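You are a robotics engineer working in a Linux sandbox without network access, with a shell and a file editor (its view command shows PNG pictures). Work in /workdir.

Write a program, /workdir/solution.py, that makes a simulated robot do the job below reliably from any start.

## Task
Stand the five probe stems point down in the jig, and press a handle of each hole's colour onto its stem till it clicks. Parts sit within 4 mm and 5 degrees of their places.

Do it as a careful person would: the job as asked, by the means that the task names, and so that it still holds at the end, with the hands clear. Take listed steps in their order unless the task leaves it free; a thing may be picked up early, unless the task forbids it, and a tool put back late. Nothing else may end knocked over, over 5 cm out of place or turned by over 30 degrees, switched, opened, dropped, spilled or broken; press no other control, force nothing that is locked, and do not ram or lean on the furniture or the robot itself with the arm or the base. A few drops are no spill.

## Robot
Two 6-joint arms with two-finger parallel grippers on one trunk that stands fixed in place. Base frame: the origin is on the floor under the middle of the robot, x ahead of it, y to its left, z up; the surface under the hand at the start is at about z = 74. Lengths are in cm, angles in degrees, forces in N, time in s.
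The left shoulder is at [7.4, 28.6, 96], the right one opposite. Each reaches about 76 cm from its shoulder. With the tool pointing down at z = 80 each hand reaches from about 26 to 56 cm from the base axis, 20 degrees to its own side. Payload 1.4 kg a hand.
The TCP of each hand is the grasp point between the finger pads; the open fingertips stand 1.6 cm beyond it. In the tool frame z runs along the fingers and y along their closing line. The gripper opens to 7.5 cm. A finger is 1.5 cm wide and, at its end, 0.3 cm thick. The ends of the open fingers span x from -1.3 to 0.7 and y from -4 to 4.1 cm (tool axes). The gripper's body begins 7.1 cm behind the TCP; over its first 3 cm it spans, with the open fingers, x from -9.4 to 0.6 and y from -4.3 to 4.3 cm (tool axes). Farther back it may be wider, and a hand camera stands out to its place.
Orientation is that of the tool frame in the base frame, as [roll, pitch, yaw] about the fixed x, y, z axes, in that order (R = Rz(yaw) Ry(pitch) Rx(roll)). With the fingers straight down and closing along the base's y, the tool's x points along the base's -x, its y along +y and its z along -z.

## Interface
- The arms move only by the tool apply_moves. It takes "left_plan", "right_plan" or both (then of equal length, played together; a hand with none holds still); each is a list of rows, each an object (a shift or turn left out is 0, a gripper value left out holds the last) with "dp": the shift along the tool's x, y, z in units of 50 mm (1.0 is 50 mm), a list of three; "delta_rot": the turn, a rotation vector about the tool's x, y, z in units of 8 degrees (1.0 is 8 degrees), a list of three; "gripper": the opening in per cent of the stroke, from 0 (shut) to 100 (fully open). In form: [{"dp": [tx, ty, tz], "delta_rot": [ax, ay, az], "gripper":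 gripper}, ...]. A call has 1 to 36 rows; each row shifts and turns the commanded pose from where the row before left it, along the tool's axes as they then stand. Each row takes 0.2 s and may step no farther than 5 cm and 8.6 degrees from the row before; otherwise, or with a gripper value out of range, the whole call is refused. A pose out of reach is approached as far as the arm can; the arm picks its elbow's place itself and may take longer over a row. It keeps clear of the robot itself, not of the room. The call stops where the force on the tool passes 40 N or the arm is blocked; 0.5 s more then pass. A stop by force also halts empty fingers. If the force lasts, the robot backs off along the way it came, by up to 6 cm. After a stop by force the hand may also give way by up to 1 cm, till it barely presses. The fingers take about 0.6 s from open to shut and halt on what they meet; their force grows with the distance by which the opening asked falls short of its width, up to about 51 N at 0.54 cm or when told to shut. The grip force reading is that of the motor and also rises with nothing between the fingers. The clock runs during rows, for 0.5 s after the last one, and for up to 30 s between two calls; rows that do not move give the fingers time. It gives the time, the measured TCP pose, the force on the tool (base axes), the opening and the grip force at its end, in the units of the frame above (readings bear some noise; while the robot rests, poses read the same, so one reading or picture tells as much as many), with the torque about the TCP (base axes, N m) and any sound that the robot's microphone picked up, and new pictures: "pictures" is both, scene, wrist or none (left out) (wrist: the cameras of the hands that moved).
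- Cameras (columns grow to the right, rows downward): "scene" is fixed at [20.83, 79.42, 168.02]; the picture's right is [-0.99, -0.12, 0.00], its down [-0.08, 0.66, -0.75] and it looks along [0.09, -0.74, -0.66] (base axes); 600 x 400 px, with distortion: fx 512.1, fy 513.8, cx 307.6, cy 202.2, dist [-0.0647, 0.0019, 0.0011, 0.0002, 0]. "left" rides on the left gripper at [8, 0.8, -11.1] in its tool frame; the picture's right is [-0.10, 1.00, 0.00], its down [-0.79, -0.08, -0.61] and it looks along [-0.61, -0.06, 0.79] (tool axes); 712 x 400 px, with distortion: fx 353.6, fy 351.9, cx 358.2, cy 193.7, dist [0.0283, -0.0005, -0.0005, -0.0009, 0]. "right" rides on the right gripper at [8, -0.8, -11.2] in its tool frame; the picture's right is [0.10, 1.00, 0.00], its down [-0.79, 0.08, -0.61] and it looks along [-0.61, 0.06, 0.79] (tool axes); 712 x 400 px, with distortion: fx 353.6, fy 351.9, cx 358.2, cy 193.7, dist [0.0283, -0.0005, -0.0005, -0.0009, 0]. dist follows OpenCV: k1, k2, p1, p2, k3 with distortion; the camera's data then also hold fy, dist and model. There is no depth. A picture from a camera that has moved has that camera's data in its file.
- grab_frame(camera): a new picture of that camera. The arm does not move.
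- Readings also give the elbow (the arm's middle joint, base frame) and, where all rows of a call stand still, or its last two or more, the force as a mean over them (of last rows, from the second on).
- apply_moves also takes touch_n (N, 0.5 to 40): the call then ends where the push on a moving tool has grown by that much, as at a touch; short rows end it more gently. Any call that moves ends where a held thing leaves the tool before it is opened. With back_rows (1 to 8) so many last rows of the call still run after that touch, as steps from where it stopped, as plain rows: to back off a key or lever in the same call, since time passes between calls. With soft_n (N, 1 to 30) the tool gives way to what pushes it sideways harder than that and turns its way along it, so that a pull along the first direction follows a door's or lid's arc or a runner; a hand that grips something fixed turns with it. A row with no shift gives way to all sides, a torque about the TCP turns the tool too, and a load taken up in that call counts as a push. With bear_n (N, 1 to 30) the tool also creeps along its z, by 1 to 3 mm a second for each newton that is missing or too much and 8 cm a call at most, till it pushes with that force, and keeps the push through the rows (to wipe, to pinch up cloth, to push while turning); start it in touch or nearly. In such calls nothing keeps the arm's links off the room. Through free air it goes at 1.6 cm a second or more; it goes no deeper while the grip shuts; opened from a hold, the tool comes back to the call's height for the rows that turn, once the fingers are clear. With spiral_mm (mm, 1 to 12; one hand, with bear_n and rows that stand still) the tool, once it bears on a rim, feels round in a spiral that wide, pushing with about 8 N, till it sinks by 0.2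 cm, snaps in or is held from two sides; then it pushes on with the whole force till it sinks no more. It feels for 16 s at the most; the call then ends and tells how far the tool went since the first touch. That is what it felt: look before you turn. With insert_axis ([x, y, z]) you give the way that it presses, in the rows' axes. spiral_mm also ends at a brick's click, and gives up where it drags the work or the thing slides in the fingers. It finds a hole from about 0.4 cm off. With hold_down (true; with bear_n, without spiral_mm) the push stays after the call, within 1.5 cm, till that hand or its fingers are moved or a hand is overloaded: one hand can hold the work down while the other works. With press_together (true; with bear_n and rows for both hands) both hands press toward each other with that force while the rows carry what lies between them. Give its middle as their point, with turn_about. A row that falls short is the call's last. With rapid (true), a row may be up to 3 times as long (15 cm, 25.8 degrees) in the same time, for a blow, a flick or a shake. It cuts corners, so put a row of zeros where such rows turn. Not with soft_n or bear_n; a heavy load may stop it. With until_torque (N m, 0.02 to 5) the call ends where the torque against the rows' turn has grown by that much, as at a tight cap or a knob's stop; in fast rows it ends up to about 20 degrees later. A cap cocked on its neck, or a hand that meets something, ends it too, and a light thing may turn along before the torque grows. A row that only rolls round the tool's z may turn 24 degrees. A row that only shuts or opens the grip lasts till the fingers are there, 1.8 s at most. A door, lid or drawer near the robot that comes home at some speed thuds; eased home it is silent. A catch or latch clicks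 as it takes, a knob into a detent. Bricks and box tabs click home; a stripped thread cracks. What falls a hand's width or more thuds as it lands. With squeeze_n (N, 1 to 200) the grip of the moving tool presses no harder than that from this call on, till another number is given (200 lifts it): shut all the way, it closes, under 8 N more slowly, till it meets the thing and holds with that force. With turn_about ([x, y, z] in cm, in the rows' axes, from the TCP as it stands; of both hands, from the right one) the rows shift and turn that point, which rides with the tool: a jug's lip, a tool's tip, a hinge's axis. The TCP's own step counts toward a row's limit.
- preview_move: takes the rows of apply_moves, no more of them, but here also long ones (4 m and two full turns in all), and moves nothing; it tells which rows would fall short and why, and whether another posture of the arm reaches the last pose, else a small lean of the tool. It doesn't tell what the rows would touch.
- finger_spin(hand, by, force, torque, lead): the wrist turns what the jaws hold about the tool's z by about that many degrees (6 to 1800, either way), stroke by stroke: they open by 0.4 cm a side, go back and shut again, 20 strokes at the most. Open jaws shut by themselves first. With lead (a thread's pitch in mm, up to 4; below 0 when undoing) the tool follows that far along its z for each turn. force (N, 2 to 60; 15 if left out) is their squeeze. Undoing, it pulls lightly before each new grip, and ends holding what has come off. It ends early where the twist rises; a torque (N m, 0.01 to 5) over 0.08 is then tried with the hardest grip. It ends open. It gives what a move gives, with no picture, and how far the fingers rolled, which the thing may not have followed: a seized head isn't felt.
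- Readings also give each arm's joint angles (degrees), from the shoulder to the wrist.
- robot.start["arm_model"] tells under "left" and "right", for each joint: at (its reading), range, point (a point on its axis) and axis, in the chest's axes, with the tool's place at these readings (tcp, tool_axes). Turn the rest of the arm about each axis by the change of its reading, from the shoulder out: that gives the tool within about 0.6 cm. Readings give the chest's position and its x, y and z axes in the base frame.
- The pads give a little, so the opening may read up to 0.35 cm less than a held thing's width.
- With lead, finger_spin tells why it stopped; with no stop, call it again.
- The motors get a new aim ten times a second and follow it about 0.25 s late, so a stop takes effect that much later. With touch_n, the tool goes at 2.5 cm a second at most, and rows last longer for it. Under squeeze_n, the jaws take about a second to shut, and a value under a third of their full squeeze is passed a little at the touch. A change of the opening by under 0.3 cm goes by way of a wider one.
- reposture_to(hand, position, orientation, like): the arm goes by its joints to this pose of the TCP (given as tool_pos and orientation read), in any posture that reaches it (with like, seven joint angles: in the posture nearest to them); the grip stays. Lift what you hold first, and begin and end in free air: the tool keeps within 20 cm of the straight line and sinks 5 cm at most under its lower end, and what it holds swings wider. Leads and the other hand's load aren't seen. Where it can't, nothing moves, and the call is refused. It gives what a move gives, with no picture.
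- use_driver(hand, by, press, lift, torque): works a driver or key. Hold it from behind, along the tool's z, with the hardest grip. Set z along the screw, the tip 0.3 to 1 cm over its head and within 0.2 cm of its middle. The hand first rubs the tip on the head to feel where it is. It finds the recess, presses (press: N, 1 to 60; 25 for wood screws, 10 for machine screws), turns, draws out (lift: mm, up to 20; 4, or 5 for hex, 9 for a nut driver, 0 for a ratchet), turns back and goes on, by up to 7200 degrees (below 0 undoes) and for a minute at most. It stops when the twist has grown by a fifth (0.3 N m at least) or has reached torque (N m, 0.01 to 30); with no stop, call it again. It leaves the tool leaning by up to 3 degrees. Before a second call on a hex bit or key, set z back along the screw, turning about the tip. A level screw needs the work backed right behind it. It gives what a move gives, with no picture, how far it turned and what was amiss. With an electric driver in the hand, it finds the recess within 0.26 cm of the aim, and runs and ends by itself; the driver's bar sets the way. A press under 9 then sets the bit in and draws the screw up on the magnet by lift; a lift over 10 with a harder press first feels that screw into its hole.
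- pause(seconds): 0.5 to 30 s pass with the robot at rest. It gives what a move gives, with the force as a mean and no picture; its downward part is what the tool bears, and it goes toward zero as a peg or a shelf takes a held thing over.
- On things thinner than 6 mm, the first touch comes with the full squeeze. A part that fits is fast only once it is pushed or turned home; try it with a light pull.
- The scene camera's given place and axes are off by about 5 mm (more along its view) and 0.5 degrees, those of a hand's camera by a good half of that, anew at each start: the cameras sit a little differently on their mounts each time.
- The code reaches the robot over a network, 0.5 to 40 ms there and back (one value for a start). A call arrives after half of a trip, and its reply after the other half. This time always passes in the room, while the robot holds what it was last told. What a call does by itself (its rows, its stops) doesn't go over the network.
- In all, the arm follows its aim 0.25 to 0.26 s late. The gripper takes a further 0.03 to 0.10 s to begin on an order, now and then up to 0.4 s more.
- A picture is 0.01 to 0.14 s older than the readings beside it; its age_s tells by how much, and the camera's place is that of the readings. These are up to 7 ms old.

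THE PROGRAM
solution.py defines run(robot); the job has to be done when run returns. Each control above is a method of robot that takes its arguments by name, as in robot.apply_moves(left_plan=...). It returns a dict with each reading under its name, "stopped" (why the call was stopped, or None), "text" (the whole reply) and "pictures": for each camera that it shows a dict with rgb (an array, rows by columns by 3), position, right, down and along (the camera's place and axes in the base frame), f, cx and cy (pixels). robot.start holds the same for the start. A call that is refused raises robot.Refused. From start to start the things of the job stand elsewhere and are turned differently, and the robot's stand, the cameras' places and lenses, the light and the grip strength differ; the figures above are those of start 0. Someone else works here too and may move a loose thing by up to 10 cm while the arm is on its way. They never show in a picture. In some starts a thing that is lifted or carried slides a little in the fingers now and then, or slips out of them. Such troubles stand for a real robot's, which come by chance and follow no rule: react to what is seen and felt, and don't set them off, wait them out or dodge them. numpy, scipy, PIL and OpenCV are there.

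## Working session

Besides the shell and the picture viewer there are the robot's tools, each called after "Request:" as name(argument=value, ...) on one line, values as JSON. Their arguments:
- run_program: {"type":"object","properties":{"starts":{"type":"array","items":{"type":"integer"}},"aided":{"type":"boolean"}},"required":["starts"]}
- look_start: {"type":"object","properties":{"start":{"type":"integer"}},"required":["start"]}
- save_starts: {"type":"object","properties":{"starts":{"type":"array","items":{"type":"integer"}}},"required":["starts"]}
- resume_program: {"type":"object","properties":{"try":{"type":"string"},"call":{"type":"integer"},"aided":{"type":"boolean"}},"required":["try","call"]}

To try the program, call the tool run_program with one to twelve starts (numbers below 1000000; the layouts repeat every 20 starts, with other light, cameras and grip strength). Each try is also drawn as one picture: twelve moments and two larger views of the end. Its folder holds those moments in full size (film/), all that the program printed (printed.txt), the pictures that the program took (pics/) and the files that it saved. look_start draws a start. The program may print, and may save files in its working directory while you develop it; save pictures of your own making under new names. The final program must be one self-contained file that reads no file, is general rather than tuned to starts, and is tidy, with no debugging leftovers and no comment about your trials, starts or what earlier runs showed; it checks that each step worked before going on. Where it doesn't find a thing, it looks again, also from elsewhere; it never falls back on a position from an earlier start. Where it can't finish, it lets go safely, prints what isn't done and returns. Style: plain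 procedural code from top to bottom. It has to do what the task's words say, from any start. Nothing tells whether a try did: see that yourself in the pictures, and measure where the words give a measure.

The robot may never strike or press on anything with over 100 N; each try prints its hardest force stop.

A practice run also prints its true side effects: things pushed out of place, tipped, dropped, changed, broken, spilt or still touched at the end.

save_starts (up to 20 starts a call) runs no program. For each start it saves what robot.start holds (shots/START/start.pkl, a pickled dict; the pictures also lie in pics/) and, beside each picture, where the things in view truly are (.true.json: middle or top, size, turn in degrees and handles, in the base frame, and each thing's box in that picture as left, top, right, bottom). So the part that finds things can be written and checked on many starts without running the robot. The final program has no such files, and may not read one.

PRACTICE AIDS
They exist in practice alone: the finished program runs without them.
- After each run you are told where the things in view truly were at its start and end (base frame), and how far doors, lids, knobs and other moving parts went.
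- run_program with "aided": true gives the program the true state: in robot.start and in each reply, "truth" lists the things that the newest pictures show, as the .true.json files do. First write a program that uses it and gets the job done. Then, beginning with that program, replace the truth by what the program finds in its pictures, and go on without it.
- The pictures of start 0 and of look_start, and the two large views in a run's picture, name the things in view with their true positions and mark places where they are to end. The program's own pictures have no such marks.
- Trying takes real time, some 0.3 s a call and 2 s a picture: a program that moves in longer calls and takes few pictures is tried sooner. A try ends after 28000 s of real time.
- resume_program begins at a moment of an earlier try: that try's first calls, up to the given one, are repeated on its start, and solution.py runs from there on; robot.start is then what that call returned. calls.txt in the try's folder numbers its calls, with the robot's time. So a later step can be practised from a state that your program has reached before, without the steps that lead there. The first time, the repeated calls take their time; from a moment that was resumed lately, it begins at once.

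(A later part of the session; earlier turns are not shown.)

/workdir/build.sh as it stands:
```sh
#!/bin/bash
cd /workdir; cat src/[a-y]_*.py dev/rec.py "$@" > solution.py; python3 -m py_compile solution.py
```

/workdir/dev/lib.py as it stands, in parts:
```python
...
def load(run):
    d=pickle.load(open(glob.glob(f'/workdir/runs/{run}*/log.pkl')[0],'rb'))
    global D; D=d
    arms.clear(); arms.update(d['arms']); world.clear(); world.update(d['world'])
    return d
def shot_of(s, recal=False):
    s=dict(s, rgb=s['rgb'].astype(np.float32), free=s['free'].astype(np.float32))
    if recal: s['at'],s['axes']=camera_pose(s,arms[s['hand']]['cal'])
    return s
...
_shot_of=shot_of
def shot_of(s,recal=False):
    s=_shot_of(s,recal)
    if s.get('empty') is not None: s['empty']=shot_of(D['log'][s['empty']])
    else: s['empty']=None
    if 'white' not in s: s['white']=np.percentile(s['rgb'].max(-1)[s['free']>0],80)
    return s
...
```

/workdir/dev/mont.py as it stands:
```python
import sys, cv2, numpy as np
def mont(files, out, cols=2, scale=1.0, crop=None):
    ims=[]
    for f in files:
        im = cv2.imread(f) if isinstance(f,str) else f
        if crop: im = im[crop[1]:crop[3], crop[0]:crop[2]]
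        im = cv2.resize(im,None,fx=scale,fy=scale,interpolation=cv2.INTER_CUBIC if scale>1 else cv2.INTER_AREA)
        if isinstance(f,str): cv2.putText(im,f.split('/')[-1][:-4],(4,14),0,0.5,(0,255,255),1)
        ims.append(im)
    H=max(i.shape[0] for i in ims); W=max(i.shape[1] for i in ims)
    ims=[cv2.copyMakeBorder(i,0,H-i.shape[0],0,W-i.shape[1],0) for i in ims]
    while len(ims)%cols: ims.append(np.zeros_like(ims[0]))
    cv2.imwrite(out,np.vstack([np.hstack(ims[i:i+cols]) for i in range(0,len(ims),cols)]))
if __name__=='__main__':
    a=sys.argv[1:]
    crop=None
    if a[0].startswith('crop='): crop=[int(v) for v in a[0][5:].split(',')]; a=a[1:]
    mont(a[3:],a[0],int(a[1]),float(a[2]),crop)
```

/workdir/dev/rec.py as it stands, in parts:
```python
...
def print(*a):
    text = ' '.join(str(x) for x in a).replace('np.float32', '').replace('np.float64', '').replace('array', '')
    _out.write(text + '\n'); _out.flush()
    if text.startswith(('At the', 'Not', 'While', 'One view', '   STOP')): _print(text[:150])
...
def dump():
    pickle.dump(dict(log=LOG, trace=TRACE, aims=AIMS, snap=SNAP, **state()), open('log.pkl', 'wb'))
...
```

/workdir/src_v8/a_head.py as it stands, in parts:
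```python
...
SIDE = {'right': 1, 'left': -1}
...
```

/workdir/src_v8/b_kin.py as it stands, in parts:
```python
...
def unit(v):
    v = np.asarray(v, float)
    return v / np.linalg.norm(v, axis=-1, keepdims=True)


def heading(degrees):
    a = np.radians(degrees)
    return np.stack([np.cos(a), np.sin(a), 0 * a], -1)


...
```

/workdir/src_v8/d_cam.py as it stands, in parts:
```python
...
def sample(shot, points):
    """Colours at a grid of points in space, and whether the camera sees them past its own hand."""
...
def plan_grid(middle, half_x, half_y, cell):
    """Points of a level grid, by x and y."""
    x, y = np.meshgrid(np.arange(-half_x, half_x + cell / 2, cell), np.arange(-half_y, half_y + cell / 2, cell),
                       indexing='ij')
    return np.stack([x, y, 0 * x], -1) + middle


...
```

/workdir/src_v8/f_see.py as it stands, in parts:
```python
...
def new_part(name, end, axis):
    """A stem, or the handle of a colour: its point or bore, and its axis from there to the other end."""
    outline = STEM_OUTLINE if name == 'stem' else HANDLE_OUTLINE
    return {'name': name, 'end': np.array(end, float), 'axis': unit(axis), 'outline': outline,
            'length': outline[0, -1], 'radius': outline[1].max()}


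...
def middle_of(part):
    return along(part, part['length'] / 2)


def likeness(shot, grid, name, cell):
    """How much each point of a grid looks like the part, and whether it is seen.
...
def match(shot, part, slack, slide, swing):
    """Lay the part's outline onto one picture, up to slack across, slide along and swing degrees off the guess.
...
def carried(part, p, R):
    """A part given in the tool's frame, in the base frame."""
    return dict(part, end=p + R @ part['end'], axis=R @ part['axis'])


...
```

View /workdir/v/a.png

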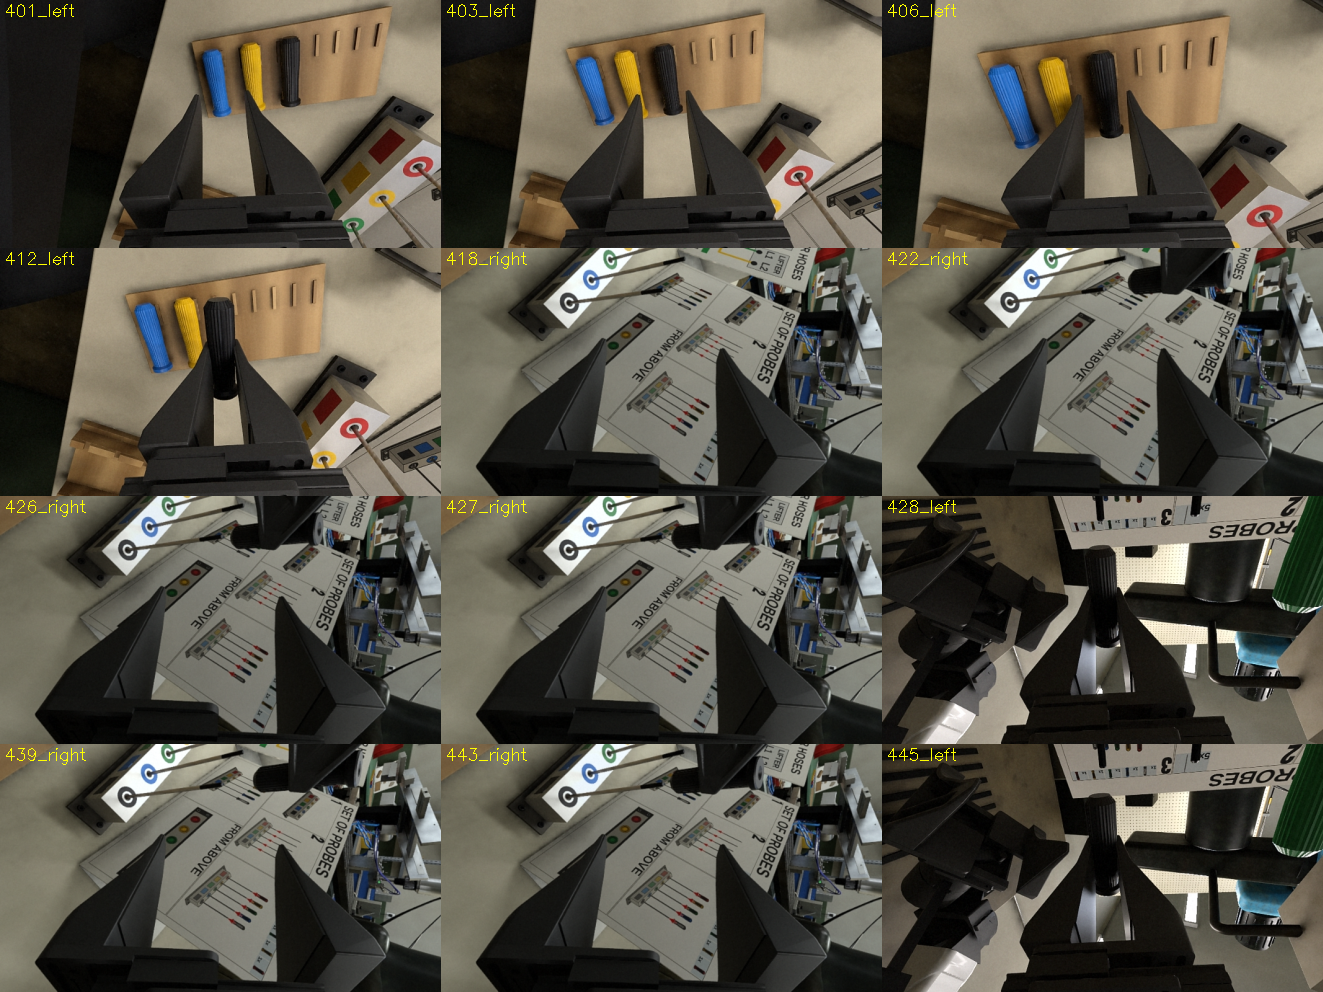

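```bash
cd /workdir && cat src/f_see.py
```

```text
# ---------------------------------------------------------------- seeing the parts

def new_part(name, end, axis):
    """A stem, or the handle of a colour: its point or bore, and its axis from there to the other end."""
    outline = STEM_OUTLINE if name == 'stem' else HANDLE_OUTLINE
    return {'name': name, 'end': np.array(end, float), 'axis': unit(axis), 'outline': outline,
            'length': outline[0, -1], 'radius': outline[1].max()}


def along(part, distance):
    return part['end'] + np.asarray(distance, float)[..., None] * part['axis']


def middle_of(part):
    return along(part, part['length'] / 2)


def likeness(shot, grid, name, cell):
    """How much each point of a grid looks like the part, and whether it is seen.

    A stem stands out thinly and has a dark tang, a handle has its colour; what the empty scene shows too does not count.
    """
    view, seen = sample(shot, grid)
    log = np.log(view + 12)
    red, green, blue = np.moveaxis(log, -1, 0)
    if name == 'stem':
        off = log - (cv2.medianBlur((log * 45).astype(np.uint8), int(0.7 / cell) * 2 + 1) + 0.5) / 45
        layers = [np.linalg.norm(off, axis=-1) / 0.5, -off.max(-1) / 0.9]
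    else:
        layers = [{'red': (red - np.maximum(green, blue) - 0.5) / 0.5,
                   'yellow': np.minimum((green - blue - 0.55) / 0.5, (green - red + 0.55) / 0.2),
                   'green': (green - np.maximum(red, blue) - 0.05) / 0.4,
                   'blue': np.minimum((blue - red - 0.1) / 0.7, (blue - green + 0.05) / 0.2),
                   'black': np.minimum((0.62 - view.max(-1) / shot['white']) / 0.3,
                                       (0.9 - np.ptp(log, axis=-1)) / 0.5)}[name]]
    if shot['empty']:
        before, known = sample(shot['empty'], grid)
        change = np.linalg.norm(cv2.GaussianBlur(log - np.log(before + 12), (0, 0), 1), axis=-1)
        layers = [np.minimum(layer, (change - 0.08) / 0.25 + 2 * ~known) for layer in layers]
    return np.clip(layers, 0, 1), seen


def slopes(layers, blur):
    smooth = [cv2.GaussianBlur(layer.astype(np.float32), (0, 0), blur) for layer in layers]
    return np.stack([slope for layer in smooth for slope in np.gradient(layer)], -1)


def match(shot, part, slack, slide, swing):
    """Lay the part's outline onto one picture, up to slack across, slide along and swing degrees off the guess.

    Returns the part as it seems to lie, the direction across it, the stretch of it that shows and how well it fits.
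    """
    cell, half = 0.04, part['length'] / 2
    middle = middle_of(part)
    across = unit(np.cross(part['axis'], middle - shot['at']))
    plane = np.array([part['axis'], across])
    inner = np.ceil(np.array([half + 4 * part['radius'], part['radius'] + 0.3]) / cell).astype(int)
    search = np.ceil(np.array([slide, slack]) / cell).astype(int) + 1
    outer = inner + search + [10, int((half + 1) * np.radians(swing) / cell) + 20]
    grid = middle + plan_grid(np.zeros(3), *(outer * cell), cell)[..., :2] @ plane
    layers, seen = likeness(shot, grid, part['name'], cell)
    seen = cv2.erode(seen.astype(np.float32), np.ones((5, 5)))
    found = slopes(layers, 1.2) * seen[..., None]

    s, t = np.arange(-inner[0], inner[0] + 1) * cell + half, np.arange(-inner[1], inner[1] + 1) * cell
    discs = np.linspace(0, part['length'], int(part['length'] / cell))
    rays = along(part, discs) - shot['at']
    slant = np.linalg.norm(np.cross(rays, part['axis']), axis=1) / np.maximum(abs(rays @ part['axis']), 0.3)
    off_disc = np.maximum(abs(s[:, None] - discs) - cell, 0) * slant
    widths = np.sqrt(np.maximum(np.interp(discs, *part['outline']) ** 2 - off_disc ** 2, 0))
    pieces = [widths.max(1)] + [widths[:, discs > STEM_LENGTH - TANG_LENGTH].max(1) for _ in range(part['name'] == 'stem')]
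    model = slopes([np.clip((w[:, None] - abs(t)) / cell + 0.5, 0, 1) * (w[:, None] > 0) for w in pieces], 1.6)
    model[..., 2:] *= 2

    def turned(image, angle):
        M = cv2.getRotationMatrix2D((float(outer[1]), float(outer[0])), -angle, 1)
        M[:, 2] -= (outer - inner - search)[::-1]
        return cv2.warpAffine(image, M, tuple(int(n) for n in 2 * (inner + search)[::-1] + 1))

    step = np.degrees(0.07 / half)
    angles = step * np.arange(-int(swing / step) - 1, int(swing / step) + 2)
    energy = (model ** 2).sum(-1)
    score = np.array([cv2.matchTemplate(turned(found, angle), model, cv2.TM_CCORR)
                      - 0.3 * cv2.matchTemplate(turned(seen, angle), energy, cv2.TM_CCORR) for angle in angles])
    a, i, j = np.array(np.unravel_index(np.argmax(score[1:-1, 1:-1, 1:-1]), np.array(score.shape) - 2)) + 1
    angle = angles[a] + step * vertex(*score[a - 1:a + 2, i, j])
    shift = cell * (np.array([i + vertex(*score[a, i - 1:i + 2, j]), j + vertex(*score[a, i, j - 1:j + 2])]) - search)
    plane = np.array([mix(*plane, angle), mix(*plane, angle + 90)])
    visible = turned(seen, angles[a])[i:i + len(s), j:j + len(t)]
    power = (model ** 2 * visible[..., None]).sum(1)
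    stretch = s[power[:, 1] > 0.3 * np.median((model[..., 1] ** 2).sum(1))]
    agree = (turned(found, angles[a])[i:i + len(s), j:j + len(t)] * model).sum(1)
    ends = np.average(np.clip(s, 0, part['length']), weights=power[:, ::2].sum(1) + 1e-9)
    return {'part': new_part(part['name'], middle + (shift - [half, 0]) @ plane, plane[0]), 'across': plane[1],
            'stretch': (stretch[0], stretch[-1]) if len(stretch) else (0, 0), 'ends': ends,
            'end_share': power[:, ::2].sum() / (model[..., ::2] ** 2).sum(), 'share': power.sum() / energy.sum(),
            'end_fit': agree[:, -2].sum() / (power[:, -2].sum() + 0.1 * (model[..., -2] ** 2).sum()),
            'fit': (score[a, i, j] + 0.3 * power.sum()) / (power.sum() + 0.05 * energy.sum())}


def flipped(part):
    return new_part(part['name'], along(part, part['length']), -part['axis'])


def at_height(part, eye, z):
    """The level part at the height z that looks the same from the point eye."""
    rays = along(part, [0, part['length']]) - eye
    ends = eye + rays * (z - eye[2]) / rays[:, 2:]
    return new_part(part['name'], ends.mean(0) - part['length'] / 2 * unit(ends[1] - ends[0]), ends[1] - ends[0])


def spot(shot, name, z):
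    """Parts of one kind that lie at about the height z, from one picture; the best fit comes first."""
    cell = 0.1
    grid = plan_grid(np.r_[shot['at'][:2], z], 36, 36, cell)
    layers, seen = likeness(shot, grid, name, cell)
    seen &= (np.linalg.norm(grid - shot['at'], axis=-1) < 1.6 * (shot['at'][2] - z)) & (grid[..., 0] < world['jig'][0] + 10)
    like = (layers[0] * seen).astype(np.float32)
    guesses = []
    if name == 'stem':
        lines = cv2.HoughLinesP((like > 0.6).astype(np.uint8), 1, np.pi / 360, 100, minLineLength=130, maxLineGap=20)
        for j0, i0, j1, i1 in [] if lines is None else lines.reshape(-1, 4):
            guesses.append(((grid[i0, j0] + grid[i1, j1]) / 2, unit(grid[i1, j1] - grid[i0, j0])))
    else:
        window, axes = plan_grid(np.zeros(3), 4.4, 4.4, cell), heading(np.arange(0.0, 180, 10))
        scores = []
        for axis in axes:
            out = np.maximum(abs(window @ axis) - HANDLE_LENGTH / 2, abs(window @ np.cross(UP, axis)) - HANDLE_RADIUS)
            inside, around = out < -0.1, (out > 0.25) & (out < 0.8)
            scores.append(cv2.filter2D(like, -1, (inside / inside.sum() - around / around.sum()).astype(np.float32)))
        guesses = [(grid[i, j], axes[np.argmax(np.array(scores)[:, i, j])])
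                   for i, j in peaks(np.max(scores, axis=0), 0.5, 31)[:4]]
    found, tried = [], []
    for middle, axis in guesses:
        if not any(np.linalg.norm(np.cross(middle - at, way)) < 0.7 and abs(axis @ way) > 0.99 for at, way in tried):
            tried.append((middle, axis))
            guess = new_part(name, middle, axis)
            guess['end'] = along(guess, -guess['length'] / 2)
            reach = (0.4, 4.5, 2.5) if name == 'stem' else (0.5, 0.8, 9)
            best = max((match(shot, part, *reach) for part in (guess, flipped(guess))), key=lambda m: m['fit'] * m['share'])
            found.append(dict(best, part=at_height(best['part'], shot['at'], z)))
    return sorted(found, key=lambda m: -m['fit'] * m['share'])


def locate(shots, part, reach, shift, tilt, axes=np.eye(3)):
    """The part's place from several pictures, and the matches that were used.

    reach is how far to search; shift and tilt tell how far the guess may be off along the given axes.
    """
    guess, length = part, part['length']
    for limits in (reach, (0.2, 0.3, np.degrees(0.25 / length))):
        matches = [(shot, match(shot, part, *limits)) for shot in shots]
        matches = [(shot, m) for shot, m in matches if m['fit'] > 0.2 and m['share'] > 0.12]
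        rows = [np.r_[way, way] / 2 / spread for way, spread in zip(axes.T, shift)]
        rows += [np.r_[-way, way] / (length * np.radians(spread)) for way, spread in zip(axes.T, tilt)]
        rows.append(np.r_[-part['axis'], part['axis']] / 0.01)
        aims = [0] * 6 + [length * (1 - part['axis'] @ guess['axis']) / 0.01]
        for shot, m in matches:
            lengthwise = unit(np.cross(m['across'], along(m['part'], m['ends']) - shot['at']))
            for s, way in ((m['stretch'][0], m['across'] / 0.04), (m['stretch'][1], m['across'] / 0.04),
                           (m['ends'], lengthwise * np.sqrt(m['end_share']) / 0.1)):
                rows.append(np.r_[(1 - s / length) * way, s / length * way])
                aims.append(way @ (along(m['part'], s) - along(guess, s)))
        ends = along(guess, [0, length]) + np.linalg.lstsq(np.array(rows), np.array(aims), rcond=None)[0].reshape(2, 3)
        part = new_part(part['name'], ends[0], ends[1] - ends[0])
    return part, [m for _, m in matches]


def carried(part, p, R):
    """A part given in the tool's frame, in the base frame."""
    return dict(part, end=p + R @ part['end'], axis=R @ part['axis'])


def in_tool(part, p, R):
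    return dict(part, end=R.T @ (part['end'] - p), axis=R.T @ part['axis'])


def anchor(shot):
    """Shift a picture's camera so that the rings in it lie where the jig's holes are."""
    places = {hole['colour']: hole['at'] for hole in world['holes']}
    off = [at - places[name] for name, at in find_rings(shot, world['jig'], 5, 14)
           if np.linalg.norm(at - places[name]) < 0.7]
    shot['shift'] = np.median(off, axis=0) if off else shot['empty']['shift'] if shot['empty'] else 0
    shot['at'] = shot['at'] - shot['shift']
    return shot
```

```bash
cd /workdir && cat > dev/flipstat.py <<'E'
import re,glob,collections,numpy as np,ast
R=collections.defaultdict(list)
for f in sorted(glob.glob('runs/03[235]_*/log.txt')+glob.glob('runs/027_*/log.txt')):
    name=None
    for l in open(f):
        if l.startswith('=='): name=l.split()[1]
        if l.startswith('   examine'):
            ms=ast.literal_eval(l[l.index('[['):])
            sc=[sum(float(m.split()[0][1:])*float(m.split()[1][1:]) for m in x) for x in ms]
            a,b=max(sc[0],sc[2]),max(sc[1],sc[3])
            R[name].append((round(a/max(b,.01),2),round(a,2),f.split('/')[1]))
for k,v in R.items(): print(k,len(v),'median',np.median([x[0] for x in v]),sorted(v)[:7])
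E
python3 dev/flipstat.py; cat dev/rec.py | head -70
```

```text
import pickle, time, copy
np.set_printoptions(precision=2, suppress=True, linewidth=200)
LOG = []
_print = print
_out = open('log.txt', 'w')
def print(*a):
    text = ' '.join(str(x) for x in a).replace('np.float32', '').replace('np.float64', '').replace('array', '')
    _out.write(text + '\n'); _out.flush()
    if text.startswith(('At the', 'Not', 'While', 'One view', '   STOP')): _print(text[:150])
TRACE = []
class Spy:
    def __init__(self, robot):
        self.robot = robot; self.start = robot.start; self.Refused = robot.Refused
        world['n'] = 0; world['t'] = robot.start.get('t', 0)
        if robot.start.get('truth'): world['truth'] = robot.start['truth']
    def __getattr__(self, name):
        def call(**kw):
            reply = getattr(self.robot, name)(**kw)
            world['n'] += 1
            if reply.get('truth'): world['truth'] = reply['truth']
            if 't' in reply:
                world['t'] = reply['t']; world['reply'] = reply
                TRACE.append((world['n'], {k: v for k, v in kw.items() if 'plan' not in k}, {k: v for k, v in reply.items() if k not in ('pictures', 'truth')}))
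            if reply.get('stopped'): print('   STOP', world['n'], reply['stopped'])
            for line in reply['text'].split('\n'):
                if 'sound' in line.lower() or 'heard' in line or 'click' in line: print('   SOUND', world['n'], line)
            return reply
        return call
_look = look; SHOTS = []
def look(hand, empty=None):
    s = _look(hand, empty)
    s['id'] = len(LOG)
    SHOTS.append(s)
    for old in SHOTS[-6:-1]: LOG[old['id']].update(at=old['at'], free=old['free'].astype(np.uint8))
    del SHOTS[:-6]
    LOG.append(dict(s, empty=empty['id'] if empty else None, rgb=s['rgb'].astype(np.uint8), free=s['free'].astype(np.uint8), truth=world.get('truth'), n=world.get('n'), tool={h: tool_pose(h) for h in SIDE},
                    holds={h: (dict(arms[h]['holds']) if arms[h]['holds'] else None) for h in SIDE}))
    return s
def brief(m):
    return 'f%.2f s%.2f e%.2f' % (m['fit'], m['share'], m['end_fit'])
def truth(part):
    c = [t for t in world.get('truth', []) if t['name'] == ('probe stem' if part['name'] == 'stem' else part['name'] + ' handle')]
    if c:
        t = min(c, key=lambda t: np.linalg.norm(np.array(t['centre']) - middle_of(part))); print('      truth', {k: t[k] for k in ('centre', 'yaw', 'tilt') if k in t})
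_send = send
AIMS = []; SNAP = {}
def send(hand, *a, **k):
    r = _send(hand, *a, **k)
    if len(SNAP) < 100000: SNAP[world['n']] = copy.deepcopy(dict(arms={h: {k: v for k, v in a.items() if k != 'view'} for h, a in arms.items()}, world={k: v for k, v in world.items() if k not in ('robot', 'reply', 'sightings', 'truth', 'spy')}))
    AIMS.append((world['n'], hand, arms[hand]['aim'], arms[hand]['q'], r[hand + '_ft_force'], r[hand + '_ft_torque']))
    return r
_begin = begin
def begin(robot):
    return _begin(Spy(robot))
def state():
    return dict(arms=arms, world={k: v for k, v in world.items() if k not in ('robot', 'reply')})
def dump():
    pickle.dump(dict(log=LOG, trace=TRACE, aims=AIMS, snap=SNAP, **state()), open('log.pkl', 'wb'))
def resume(robot, run, n):
    d = pickle.load(open('/workdir/runs/%s/log.pkl' % run, 'rb'))
    k = max(i for i in d['snap'] if i <= n)
    arms.update(d['snap'][k]['arms']); world.update(d['snap'][k]['world']); world['sightings'] = d['world']['sightings']
    world['robot'] = Spy(robot); world['n'] = n
    for h in SIDE: arms[h]['view'] = d['arms'][h]['view']
    return dTraceback (most recent call last):
  File "/workdir/dev/flipstat.py", line 10, in <module>
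    a,b=max(sc[0],sc[2]),max(sc[1],sc[3])
                  ~~^^^
IndexError: list index out of range
```

```bash
cd /workdir && sed -i 's/a,b=max(sc\[0\],sc\[2\]),max(sc\[1\],sc\[3\])/a,b=max(sc[::2]),max(sc[1::2])/' dev/flipstat.py && python3 dev/flipstat.py; cat dev/full.py; ./build.sh dev/full.py
```

```text
stem 138 median 1.32 [(0.57, 0.13, '032_start45'), (1.04, 0.3, '027_start38'), (1.1, 0.57, '032_start48'), (1.17, 0.82, '032_start40'), (1.19, 0.78, '032_start45'), (1.19, 0.78, '033_start56'), (1.2, 0.81, '033_start52')]
green 29 median 1.55 [(1.43, 1.58, '033_start52'), (1.46, 1.37, '027_start34'), (1.46, 1.6, '035_start5182'), (1.49, 1.49, '032_start47'), (1.49, 1.59, '027_start29'), (1.51, 1.35, '033_start58'), (1.51, 1.55, '027_start32')]
red 28 median 1.48 [(1.33, 1.14, '032_start44'), (1.35, 1.54, '033_start53'), (1.37, 1.37, '033_start52'), (1.37, 1.51, '033_start57'), (1.41, 1.72, '035_start5182'), (1.42, 1.59, '027_start30'), (1.42, 1.72, '032_start47')]
black 28 median 1.3450000000000002 [(0.68, 0.7, '033_start58'), (0.91, 0.81, '033_start55'), (1.22, 1.06, '032_start46'), (1.25, 0.9, '032_start43'), (1.26, 0.97, '027_start34'), (1.29, 1.12, '033_start57'), (1.3, 0.87, '027_start38')]
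yellow 28 median 1.4 [(1.15, 0.94, '033_start54'), (1.25, 1.4, '033_start53'), (1.25, 1.46, '027_start29'), (1.27, 1.41, '033_start51'), (1.3, 1.38, '027_start29'), (1.31, 1.38, '027_start38'), (1.33, 1.57, '032_start46')]
blue 28 median 1.52 [(1.22, 1.58, '032_start41'), (1.37, 1.57, '033_start54'), (1.39, 1.07, '033_start54'), (1.4, 1.77, '033_start52'), (1.42, 1.25, '027_start34'), (1.46, 1.62, '032_start42'), (1.48, 1.64, '033_start53')]

job = run
def run(robot):
    try:
        job(robot)
    finally:
        dump()
```

Request:
run_program(starts=[7735])

```text
start 7735: the program ran to its end; ended at 1337 s after 943 calls; force stops 0; side effects: none; picture: runs/038_start7735/film.png
truly, at the start (base frame, cm): probe stem middle [24.7, -18.3, 76.6], turned 89.0 degrees; probe stem middle [28.3, -18.5, 76.6], turned 89.0 degrees; probe stem middle [31.9, -18.8, 76.6], turned 89.0 degrees; probe stem middle [35.5, -18.5, 76.6], turned 89.0 degrees; probe stem middle [39.1, -18.8, 76.6], turned 89.0 degrees; red handle middle [36.3, 9.3, 75.7], turned 116.0 degrees; yellow handle middle [30.3, 5.4, 75.7], turned 116.0 degrees; green handle middle [39.4, 11.2, 75.7], turned 116.0 degrees; blue handle middle [27.2, 3.5, 75.7], turned 116.0 degrees; black handle middle [33.3, 7.3, 75.7], turned 116.0 degrees; stem rest middle [31.9, -18.6, 75.4], turned -91.0 degrees; handle board middle [33.3, 7.3, 74.5], turned -58.0 degrees; red hose plug middle [25.2, 19.9, 74.7], turned 90.0 degrees; blue hose plug middle [33.8, 19.9, 74.7], turned 90.0 degrees; yellow hose plug middle [29.5, 23.9, 74.7], turned 90.0 degrees; green hose plug middle [38.1, 23.9, 74.7], turned 90.0 degrees
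truly, at the end (base frame, cm): probe stem middle [47.9, -5.1, 84.9], turned -172.0 degrees; probe stem middle [48.0, -14.5, 84.9], turned -160.0 degrees; probe stem middle [47.9, -9.9, 84.9], turned -168.0 degrees; probe stem middle [47.9, 4.6, 84.9], turned -164.0 degrees; probe stem middle [47.9, -0.3, 84.9], turned -164.0 degrees; red handle middle [47.7, 4.6, 95.7], turned -150.0 degrees; yellow handle middle [47.8, -0.5, 95.7], turned -173.0 degrees; green handle middle [47.7, -5.2, 95.7], turned -147.0 degrees; blue handle middle [47.7, -10.0, 95.7], turned -171.0 degrees; black handle middle [48.1, -14.4, 95.7], turned -151.0 degrees; yellow hose plug middle [29.5, 23.9, 74.7], turned 90.0 degrees; red hose plug middle [25.2, 19.9, 74.7], turned 90.0 degrees; stem rest middle [31.4, -18.6, 75.4], turned -91.0 degrees; blue hose plug middle [33.8, 19.9, 74.7], turned 90.0 degrees; green hose plug middle [38.1, 23.9, 74.7], turned 90.0 degrees; handle board middle [33.4, 7.7, 74.5], turned -56.0 degrees
At the black hole: the black handle does not find its seat.
At the black hole: the black handle does not find its seat.
```

```bash
cd /workdir && awk '/== black/,/== yellow/' runs/038_start7735/log.txt | grep -E "==|examine|low|lifted|grip|At the" | cut -c1-330; grep survey runs/038_start7735/log.txt | tail -5 | cut -c1-400; awk '/== black/,/== yellow/' runs/038_start7735/log.txt | grep measure | cut -c1-200 | sed -n '1,4p;$p'; cat dev/sh.py; sed -n 1,80p src/d_cam.py
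```

```text
== black black n 353 t 566.6
   grip ((3.3333333333333335), ('left', 10, (0.0), 0)) 98 room 3.9
   examine 95 left [33.23  7.34 76.37] [ 0.49 -0.87 -0.04] [['f0.40 s1.00 e0.44', 'f0.49 s1.00 e0.53'], ['f0.40 s1.00 e0.49', 'f0.60 s0.97 e0.53'], ['f0.40 s1.00 e0.48', 'f0.49 s1.00 e0.52'], ['f0.42 s1.00 e0.43', 'f0.57 s0.96 e0.50']]
   grip ((2.9354576433415382), ('right', 20, (0.0), 0)) 106 room 2.7
   low 96 [0.3  0.34 0.  ] ['f0.46 s1.00 e0.66']
   lifted 97 [ 2.54 -0.02  1.77] [-0.94  0.01 -0.35] ['f0.58 s0.36 e0.70']
At the black hole: the black handle does not find its seat.
== black black n 566 t 827.9
   grip ((9.333333333333334), ('left', 10, (0.0), 0)) 103 room 3.7
   examine 159 left [33.1   7.66 76.32] [ 0.45 -0.89 -0.1 ] [['f0.42 s1.00 e0.56', 'f0.50 s1.00 e0.64'], ['f0.36 s1.00 e0.45', 'f0.58 s1.00 e0.50'], ['f0.32 s1.00 e0.38', 'f0.41 s1.00 e0.36'], ['f0.36 s1.00 e0.43', 'f0.55 s1.00 e0.48']]
   grip ((9.333333333333334), ('left', 10, (0.0), 0)) 97 room 4.4
   low 160 [ 0.03 -0.06  0.  ] ['f0.55 s1.00 e0.56']
   lifted 161 [ 2.82 -0.06  1.37] [-0.98  0.   -0.17] ['f0.58 s0.37 e0.56']
At the black hole: the black handle does not find its seat.
== black black n 797 t 1117.0
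   grip ((18.50684596768589), ('left', 20, (6.0), 0)) 95 room 4.3
   examine 225 left [33.01  8.69 76.36] [-0.49  0.85  0.18] [['f0.34 s1.00 e0.43', 'f0.42 s0.77 e0.51'], ['f0.41 s1.00 e0.52', 'f0.49 s0.78 e0.58'], ['f0.33 s1.00 e0.33', 'f0.34 s0.79 e0.23'], ['f0.40 s1.00 e0.42', 'f0.43 s0.79 e0.41']]
   grip ((21.333333333333336), ('right', 10, (-6.0), 0)) 102 room 4.2
   low 226 [0.18 0.17 0.  ] ['f0.61 s1.00 e0.55']
   lifted 227 [2.98 0.07 1.31] [-0.99  0.01 -0.17] ['f0.76 s0.39 e0.80']
== yellow yellow n 854 t 1211.8
   survey 27 right [ 34.33 -16.53] [('stem', ([ 35.8 , -18.24]), 'f0.59 s0.63 e0.33'), ('stem', ([ 39.37, -18.53]), 'f0.59 s0.71 e0.31'), ('stem', ([ 24.96, -17.92]), 'f0.58 s1.00 e0.25'), ('stem', ([ 32.19, -18.41]), 'f0.59 s1.00 e0.24'), ('stem', ([ 28.58, -18.17]), 'f0.60 s1.00 e0.26')]
   survey 68 left [34.33  5.47] [('red', ([36.41,  9.59]), 'f0.78 s0.89 e0.64'), ('yellow', ([30.48,  5.63]), 'f0.73 s1.00 e0.72'), ('blue', ([27.44,  3.64]), 'f0.88 s1.00 e0.77'), ('black', ([33.5 ,  7.55]), 'f0.41 s1.00 e0.56')]
   survey 69 left [43.33  5.47] [('red', ([36.45,  9.44]), 'f0.79 s1.00 e0.67'), ('yellow', ([30.47,  5.55]), 'f0.82 s0.75 e0.69'), ('green', ([39.49, 11.42]), 'f0.79 s1.00 e0.71'), ('black', ([33.49,  7.46]), 'f0.44 s1.00 e0.58')]
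   measure 99 [-0.14 -0.    0.  ] [-0.39  0.    1.07] ['f0.58 s0.42 e0.53']
   measure 100 [-0.12 -0.   -0.1 ] [ 0.04  0.   -0.12] ['f0.48 s0.41 e0.48']
   measure 105 [-0.02 -0.    0.01] [ 0.04 -0.   -0.12] ['f0.47 s0.42 e0.31']
   measure 106 [0.04 0.   0.07] [ 0.81 -0.   -2.16] ['f0.49 s0.39 e0.45']
   measure 230 [-0.06 -0.   -0.02] [ 0.08 -0.   -0.48] ['f0.62 s0.42 e0.63']
from lib import *
# usage: sh.py run cols scale ids...
d=load(sys.argv[1]); ims=[]
for i in sys.argv[4:]:
    s=shot_of(d['log'][int(i)]); im=bgr(s,True)
    for h in SIDE:
        if s['holds'][h]: draw(im,s,carried(s['holds'][h],*s['tool'][h]))
    ims.append(label(im,f"{s['id']} {s['hand']} n{s['n']}"))
mont(ims,'/workdir/v/a.png',int(sys.argv[2]),float(sys.argv[3]))

# ---------------------------------------------------------------- cameras

def camera_pose(shot, cal):
    """The true place and axes of a hand camera for one calibration or a stack of them."""
    hand, q = shot['hand'], shot['q']
    p0, R0 = fk(hand, q)
    p, R = fk(hand, q + shot['play'] + joint_error(hand, q, cal))
    offset = R0.T @ (shot['read_at'] - p0) + cal[..., 10:13]
    return p + (R @ offset[..., None])[..., 0], R @ turn(cal[..., 13:16]) @ R0.T @ shot['read_axes']


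def look(hand, empty=None):
    """A picture from a hand's camera, with the camera's true pose and a mask of what the hands leave free.

    empty is an earlier picture from the same place, taken before the other hand brought its part.
    """
    picture = world['robot'].grab_frame(camera=hand)['pictures'][hand]
    arm = arms[hand]
    shot = {'hand': hand, 'q': arm['q'], 'play': arm['play'], 'gap': arm['gap'], 'rgb': picture['rgb'].astype(np.float32),
            'focal': np.array([picture['f'], picture['fy']]), 'centre': np.array([picture['cx'], picture['cy']]),
            'dist': np.array(picture['dist'], float), 'read_at': np.array(picture['position'], float),
            'read_axes': np.column_stack([picture['right'], picture['down'], picture['along']])}
    shot['at'], shot['axes'] = camera_pose(shot, arm['cal'])
    shot['free'] = np.ones(shot['rgb'].shape[:2], np.float32)
    shot['free'][-30:] = 0
    hide_hand(shot, hand)
    p, R = tool_pose(hand)
    arm['view'] = dict(shot, free=shot['free'].copy(), mount=(R.T @ (shot['at'] - p), R.T @ shot['axes']))
    shot['white'] = empty['white'] if empty else np.percentile(shot['rgb'].max(-1)[shot['free'] > 0], 80)
    shot['empty'] = empty
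    hide_hand(shot, OTHER[hand])
    return shot


def hide(shot, corners):
    """Mask what a convex body covers in a picture."""
    if ((corners - shot['at']) @ shot['axes'][:, 2]).min() > 1:
        hull = cv2.convexHull(project(shot, corners).round().astype(np.int32))
        cv2.fillConvexPoly(shot['free'], hull, 0)
        cv2.polylines(shot['free'], [hull], True, 0, 6)


def hide_probes(shot, spare=None):
    """Mask the probes that stand in the jig."""
    for at, top, radius in probes(spare):
        hide(shot, np.vstack([at + 0.3 * CIRCLE, np.r_[at[:2], top] + 0.5 * CIRCLE]))
        hide(shot, np.vstack([np.r_[at[:2], z] + radius * CIRCLE for z in (top - HANDLE_LENGTH, top)]))
    return shot


def hide_hand(shot, hand):
    """Mask the two fingers and the gripper's body."""
    p, R = tool_pose(hand)
    finger = np.array([(0.8, 0, 1.7), (0.8, 0.4, 1.7), (-1.3, 0, 1.7), (-1.3, 0.4, 1.7), (0.9, 2.9, -6.5), (0.9, 0, -7.1),
                       (-9.4, 0, -7.1), (0.9, 2.9, -7.5)]) + [0, arms[hand]['gap'] / 2, 0]
    body = np.array([(x, y, z) for x in (0.9, -9.4) for y in (-5.2, 5.2) for z in (-6.7, -7.5)])
    for corners in (finger, finger * [1, -1, 1], body):
        hide(shot, p + corners @ R.T)


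def project(shot, points, pose=None):
    at, axes = pose or (shot['at'], shot['axes'])
    c = (points - at) @ axes
    x, y = (np.clip(c[..., k] / np.maximum(c[..., 2], 0.1), -2, 2) for k in (0, 1))
    k1, k2, p1, p2, k3 = shot['dist']
    r2 = x * x + y * y
    radial = 1 + r2 * (k1 + r2 * (k2 + r2 * k3))
    bent = [x * radial + 2 * p1 * x * y + p2 * (r2 + 2 * x * x), y * radial + 2 * p2 * x * y + p1 * (r2 + 2 * y * y)]
    return np.stack(bent, -1) * shot['focal'] + shot['centre']


def sample(shot, points):
    """Colours at a grid of points in space, and whether the camera sees them past its own hand."""
    uv = project(shot, points).astype(np.float32)
    flat = uv.reshape(-1, uv.shape[-2], 2)
    colours = cv2.remap(shot['rgb'], flat, None, cv2.INTER_LINEAR, borderMode=cv2.BORDER_REPLICATE)
    seen = cv2.remap(shot['free'], flat, None, cv2.INTER_NEAREST)
    return colours.reshape(points.shape), seen.reshape(points.shape[:-1]) > 0
```

```bash
cd /workdir && cat dev/lib.py | head -40; cat > dev/crop.py <<'E'
from lib import *
import sys
d=load(sys.argv[1]); ims=[]
part=new_part('black',np.array([33.3,7.3,75.7])-3.3*heading(122.0),heading(122.0))
for i in sys.argv[2:]:
    s=shot_of(d['log'][int(i)])
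    p=part if not (s['holds']['left'] or s['holds']['right']) else [carried(s['holds'][h],*s['tool'][h]) for h in SIDE if s['holds'][h]][0]
    mid=middle_of(p); across=unit(np.cross(p['axis'],mid-s['at']))
    grid=mid+plan_grid(np.zeros(3),6,2.6,0.04)[...,:2]@np.array([p['axis'],across])
    v,seen=sample(s,grid); L,_=likeness(s,grid,'black',0.04)
    a=(255*(v/255)**0.6)[...,::-1].astype(np.uint8); b=np.dstack([L[0]*255*(0.4+0.6*seen)]*3).astype(np.uint8)
    im=np.vstack([a,b]).copy(); cv2.putText(im,str(i)+' %d'%s['white'],(2,14),0,0.5,(0,255,255),1); ims.append(im)
cv2.imwrite('/workdir/v/a.png',np.hstack(ims))
E
cd dev && python3 crop.py 038_start7735 94 95 96 97 158 159 160 161 226 227
```

```text
import glob, pickle, sys
import numpy as np, cv2
for f in sorted(glob.glob('/workdir/src/[a-y]_*.py')):
    exec(compile(open(f).read(), f, 'exec'), globals())
np.set_printoptions(precision=2, suppress=True, linewidth=200)
sys.path.insert(0,'/workdir/dev')
from mont import mont
def load(run):
    d=pickle.load(open(glob.glob(f'/workdir/runs/{run}*/log.pkl')[0],'rb'))
    global D; D=d
    arms.clear(); arms.update(d['arms']); world.clear(); world.update(d['world'])
    return d
def shot_of(s, recal=False):
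    s=dict(s, rgb=s['rgb'].astype(np.float32), free=s['free'].astype(np.float32))
    if recal: s['at'],s['axes']=camera_pose(s,arms[s['hand']]['cal'])
    return s
def bgr(s, mask=False):
    im=np.clip(s['rgb'],0,255).astype(np.uint8)[...,::-1].copy()
    if mask:
        c,_=cv2.findContours((s['free']>0).astype(np.uint8),cv2.RETR_LIST,cv2.CHAIN_APPROX_NONE); cv2.drawContours(im,c,-1,(255,0,255),1)
    return im
def dot(im,uv,col=(0,0,255),r=2,k=1):
    for u in np.reshape(uv,(-1,2)): cv2.circle(im,tuple(int(round(((a+0.5)*k-0.5)*16)) for a in u),int(r*16),col,1,cv2.LINE_AA,4)
def label(im,t): cv2.putText(im,str(t),(4,14),0,0.5,(0,255,255),1); return im
_shot_of=shot_of
def shot_of(s,recal=False):
    s=_shot_of(s,recal)
    if s.get('empty') is not None: s['empty']=shot_of(D['log'][s['empty']])
    else: s['empty']=None
    if 'white' not in s: s['white']=np.percentile(s['rgb'].max(-1)[s['free']>0],80)
    return s
def draw(im,s,part,col=(0,255,0),k=1,off=(0,0)):
    ss=np.r_[part['outline'][0]]; r=part['outline'][1]
    w=unit(np.cross(part['axis'],part['end']-s['at']))
    P=np.vstack([along(part,ss)+r[:,None]*w,(along(part,ss)-r[:,None]*w)[::-1]])
    uv=((project(s,P)-off+0.5)*k-0.5)*16
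    cv2.polylines(im,[uv.round().astype(np.int32)],True,col,1,cv2.LINE_AA,4)
    dot(im,project(s,part['end'])-off,col,3,k)
def jac(hand,q):
    p,R=fk(hand,q); P,RR=fk(hand,q+1e-3*np.eye(6))
```

View /workdir/v/a.png

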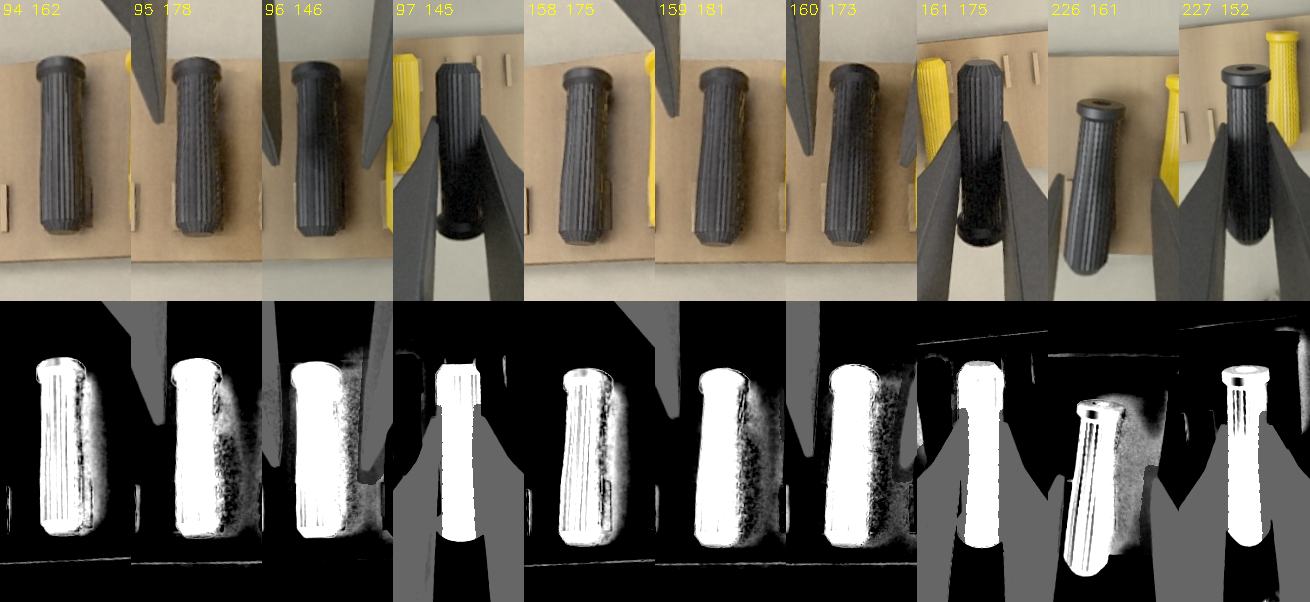

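```bash
cd /workdir/dev && ls ../runs/*/log.pkl | cut -d/ -f3 | cut -d_ -f1 | uniq -c | tr '\n' ' '; nproc; cat > mkset.py <<'E'
from lib import *
import re,os
S=[]
for f in sorted(glob.glob('/workdir/runs/0[23]*/log.pkl')):
    run=f.split('/')[3]
    if int(run[:3]) not in (21,22,23,24,25,26,27,32,33,35,38): continue
    d=pickle.load(open(f,'rb')); log=d['log']; name=None
    def pk(i):
        s=dict(log[i]); 
        if s.get('empty') is not None: s['empty']=dict(log[s['empty']],empty=None)
        return s
    for l in open(f.replace('.pkl','.txt')):
        if l.startswith('=='): name=l.split()[1]; colour=l.split()[2]
        if name in (None,'stem'): continue
        m=re.match(r'   examine (\d+) (\w+) \[(.*?)\] \[(.*?)\]',l)
        if m:
            i=int(m[1]); mid=np.array(m[3].split(),float); ax=np.array(m[4].split(),float)
            two=l.count("'f")>4 if l.count('], [')==3 else l.count("'f")>2
            S.append(dict(kind='examine',run=run,name=name,mid=mid,axis=ax,shots=[pk(j) for j in ((i-1,i) if two else (i,))],id=i)); last=ax
        m=re.match(r'   (lifted|measure) (\d+) ',l)
        if m and (m[1]=='lifted' or name=='black'):
            i=int(m[2]); s=pk(i)
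            if S and S[-1]['id']==i and S[-1]['run']==run: continue
            if run.startswith('038') and m[1]=='measure' and 106<i<228: continue
            S.append(dict(kind=m[1],run=run,name=name,shots=[s],id=i,right=last[1]>0))
pickle.dump(S,open('/tmp/set.pkl','wb'))
import collections; print(collections.Counter((s['kind'],s['name']) for s in S))
E
python3 mkset.py; cat > chroma.py <<'E'
from lib import *
S=pickle.load(open('/tmp/set.pkl','rb')); out=[]
for e in S:
    if e['kind']!='examine' or e['name']!='black': continue
    s=_shot_of(e['shots'][-1]); ax=unit(e['axis']); across=unit(np.cross(ax,e['mid']-s['at']))
    g=plan_grid(np.zeros(3),3,2.0,0.04); v,seen=sample(s,e['mid']+g[...,:2]@np.array([ax,across]))
    L=np.log(v+12); rb=L[...,0]-L[...,2]; br=v.max(-1)/s['white']
    core=abs(g[...,1])<0.55; dark=(abs(g[...,1])>1.1)&seen&(br<0.55)
    out.append('%s core rb %.2f..%.2f br %.2f..%.2f | shade n%d rb %.2f..%.2f'%(e['run'][:3]+e['run'][9:],*np.percentile(rb[core],(10,90)),*np.percentile(br[core],(10,90)),dark.sum(),*(np.percentile(rb[dark],(10,90)) if dark.sum()>30 else (0,0))))
print('\n'.join(out[::2]))
E
sed -i 's/^from lib import \*/from lib import *\nfrom lib import _shot_of/' chroma.py; python3 chroma.py
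```

```text
      2 004       2 006       2 007       1 008       1 009       1 010       1 012       1 013       1 014       1 015       1 016       1 017       1 018       1 019       1 020       1 021       1 022       6 023       4 024      12 025       6 027       6 028       6 029       6 030       6 031      10 032      10 033       1 035       1 036       1 038 2Traceback (most recent call last):
  File "/workdir/dev/mkset.py", line 12, in <module>
    for l in open(f.replace('.pkl','.txt')):
             ~~~~^^^^^^^^^^^^^^^^^^^^^^^^^^
FileNotFoundError: [Errno 2] No such file or directory: '/workdir/runs/021_start0/log.txt'
Traceback (most recent call last):
  File "/workdir/dev/chroma.py", line 3, in <module>
    S=pickle.load(open('/tmp/set.pkl','rb')); out=[]
                  ~~~~^^^^^^^^^^^^^^^^^^^^^
FileNotFoundError: [Errno 2] No such file or directory: '/tmp/set.pkl'
```

```bash
cd /workdir/dev && sed -i "s/    d=pickle.load(open(f,'rb')); log/    if not os.path.exists(f.replace('.pkl','.txt')): continue\n    d=pickle.load(open(f,'rb')); log/" mkset.py && python3 mkset.py && python3 chroma.py
```

```text
Counter({('measure', 'black'): 96, ('examine', 'green'): 48, ('examine', 'black'): 46, ('lifted', 'black'): 45, ('examine', 'blue'): 44, ('examine', 'yellow'): 44, ('examine', 'red'): 44, ('lifted', 'blue'): 43, ('lifted', 'green'): 43, ('lifted', 'yellow'): 43, ('lifted', 'red'): 43})
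0241 core rb -0.06..0.05 br 0.18..0.45 | shade n851 rb 0.42..0.57
0247 core rb 0.00..0.11 br 0.13..0.29 | shade n2712 rb 0.52..0.68
02511 core rb 0.03..0.14 br 0.14..0.30 | shade n2696 rb 0.62..0.70
02513 core rb -0.02..0.07 br 0.15..0.28 | shade n2995 rb 0.58..0.66
02515 core rb -0.02..0.12 br 0.14..0.50 | shade n1848 rb 0.66..0.73
02517 core rb -0.02..0.13 br 0.16..0.38 | shade n1344 rb 0.54..0.65
02519 core rb 0.07..0.18 br 0.14..0.40 | shade n1831 rb 0.68..0.75
0259 core rb 0.10..0.16 br 0.20..0.31 | shade n1999 rb 0.61..0.82
02730 core rb -0.01..0.10 br 0.16..0.34 | shade n1649 rb 0.57..0.65
02732 core rb -0.02..0.13 br 0.15..0.29 | shade n1790 rb 0.57..0.73
02738 core rb -0.01..0.08 br 0.13..0.30 | shade n2255 rb 0.56..0.64
03240 core rb -0.05..0.06 br 0.16..0.48 | shade n861 rb 0.54..0.58
03242 core rb 0.00..0.12 br 0.17..0.38 | shade n1429 rb 0.58..0.71
03244 core rb -0.13..-0.01 br 0.16..0.37 | shade n2061 rb 0.46..0.56
03246 core rb 0.04..0.15 br 0.18..0.41 | shade n1356 rb 0.63..0.68
03248 core rb 0.01..0.15 br 0.12..0.33 | shade n1964 rb 0.60..0.70
03350 core rb -0.07..0.05 br 0.14..0.36 | shade n1773 rb 0.50..0.62
03352 core rb -0.16..-0.06 br 0.14..0.27 | shade n2925 rb 0.39..0.48
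03354 core rb -0.02..0.16 br 0.15..0.46 | shade n823 rb 0.53..0.62
03356 core rb -0.02..0.12 br 0.13..0.30 | shade n2915 rb 0.55..0.68
03358 core rb 0.04..0.20 br 0.14..0.32 | shade n2645 rb 0.71..0.83
0355182 core rb -0.01..0.13 br 0.18..0.37 | shade n1085 rb 0.60..0.71
0387735 core rb -0.00..0.24 br 0.11..0.26 | shade n2639 rb 0.66..0.88
```

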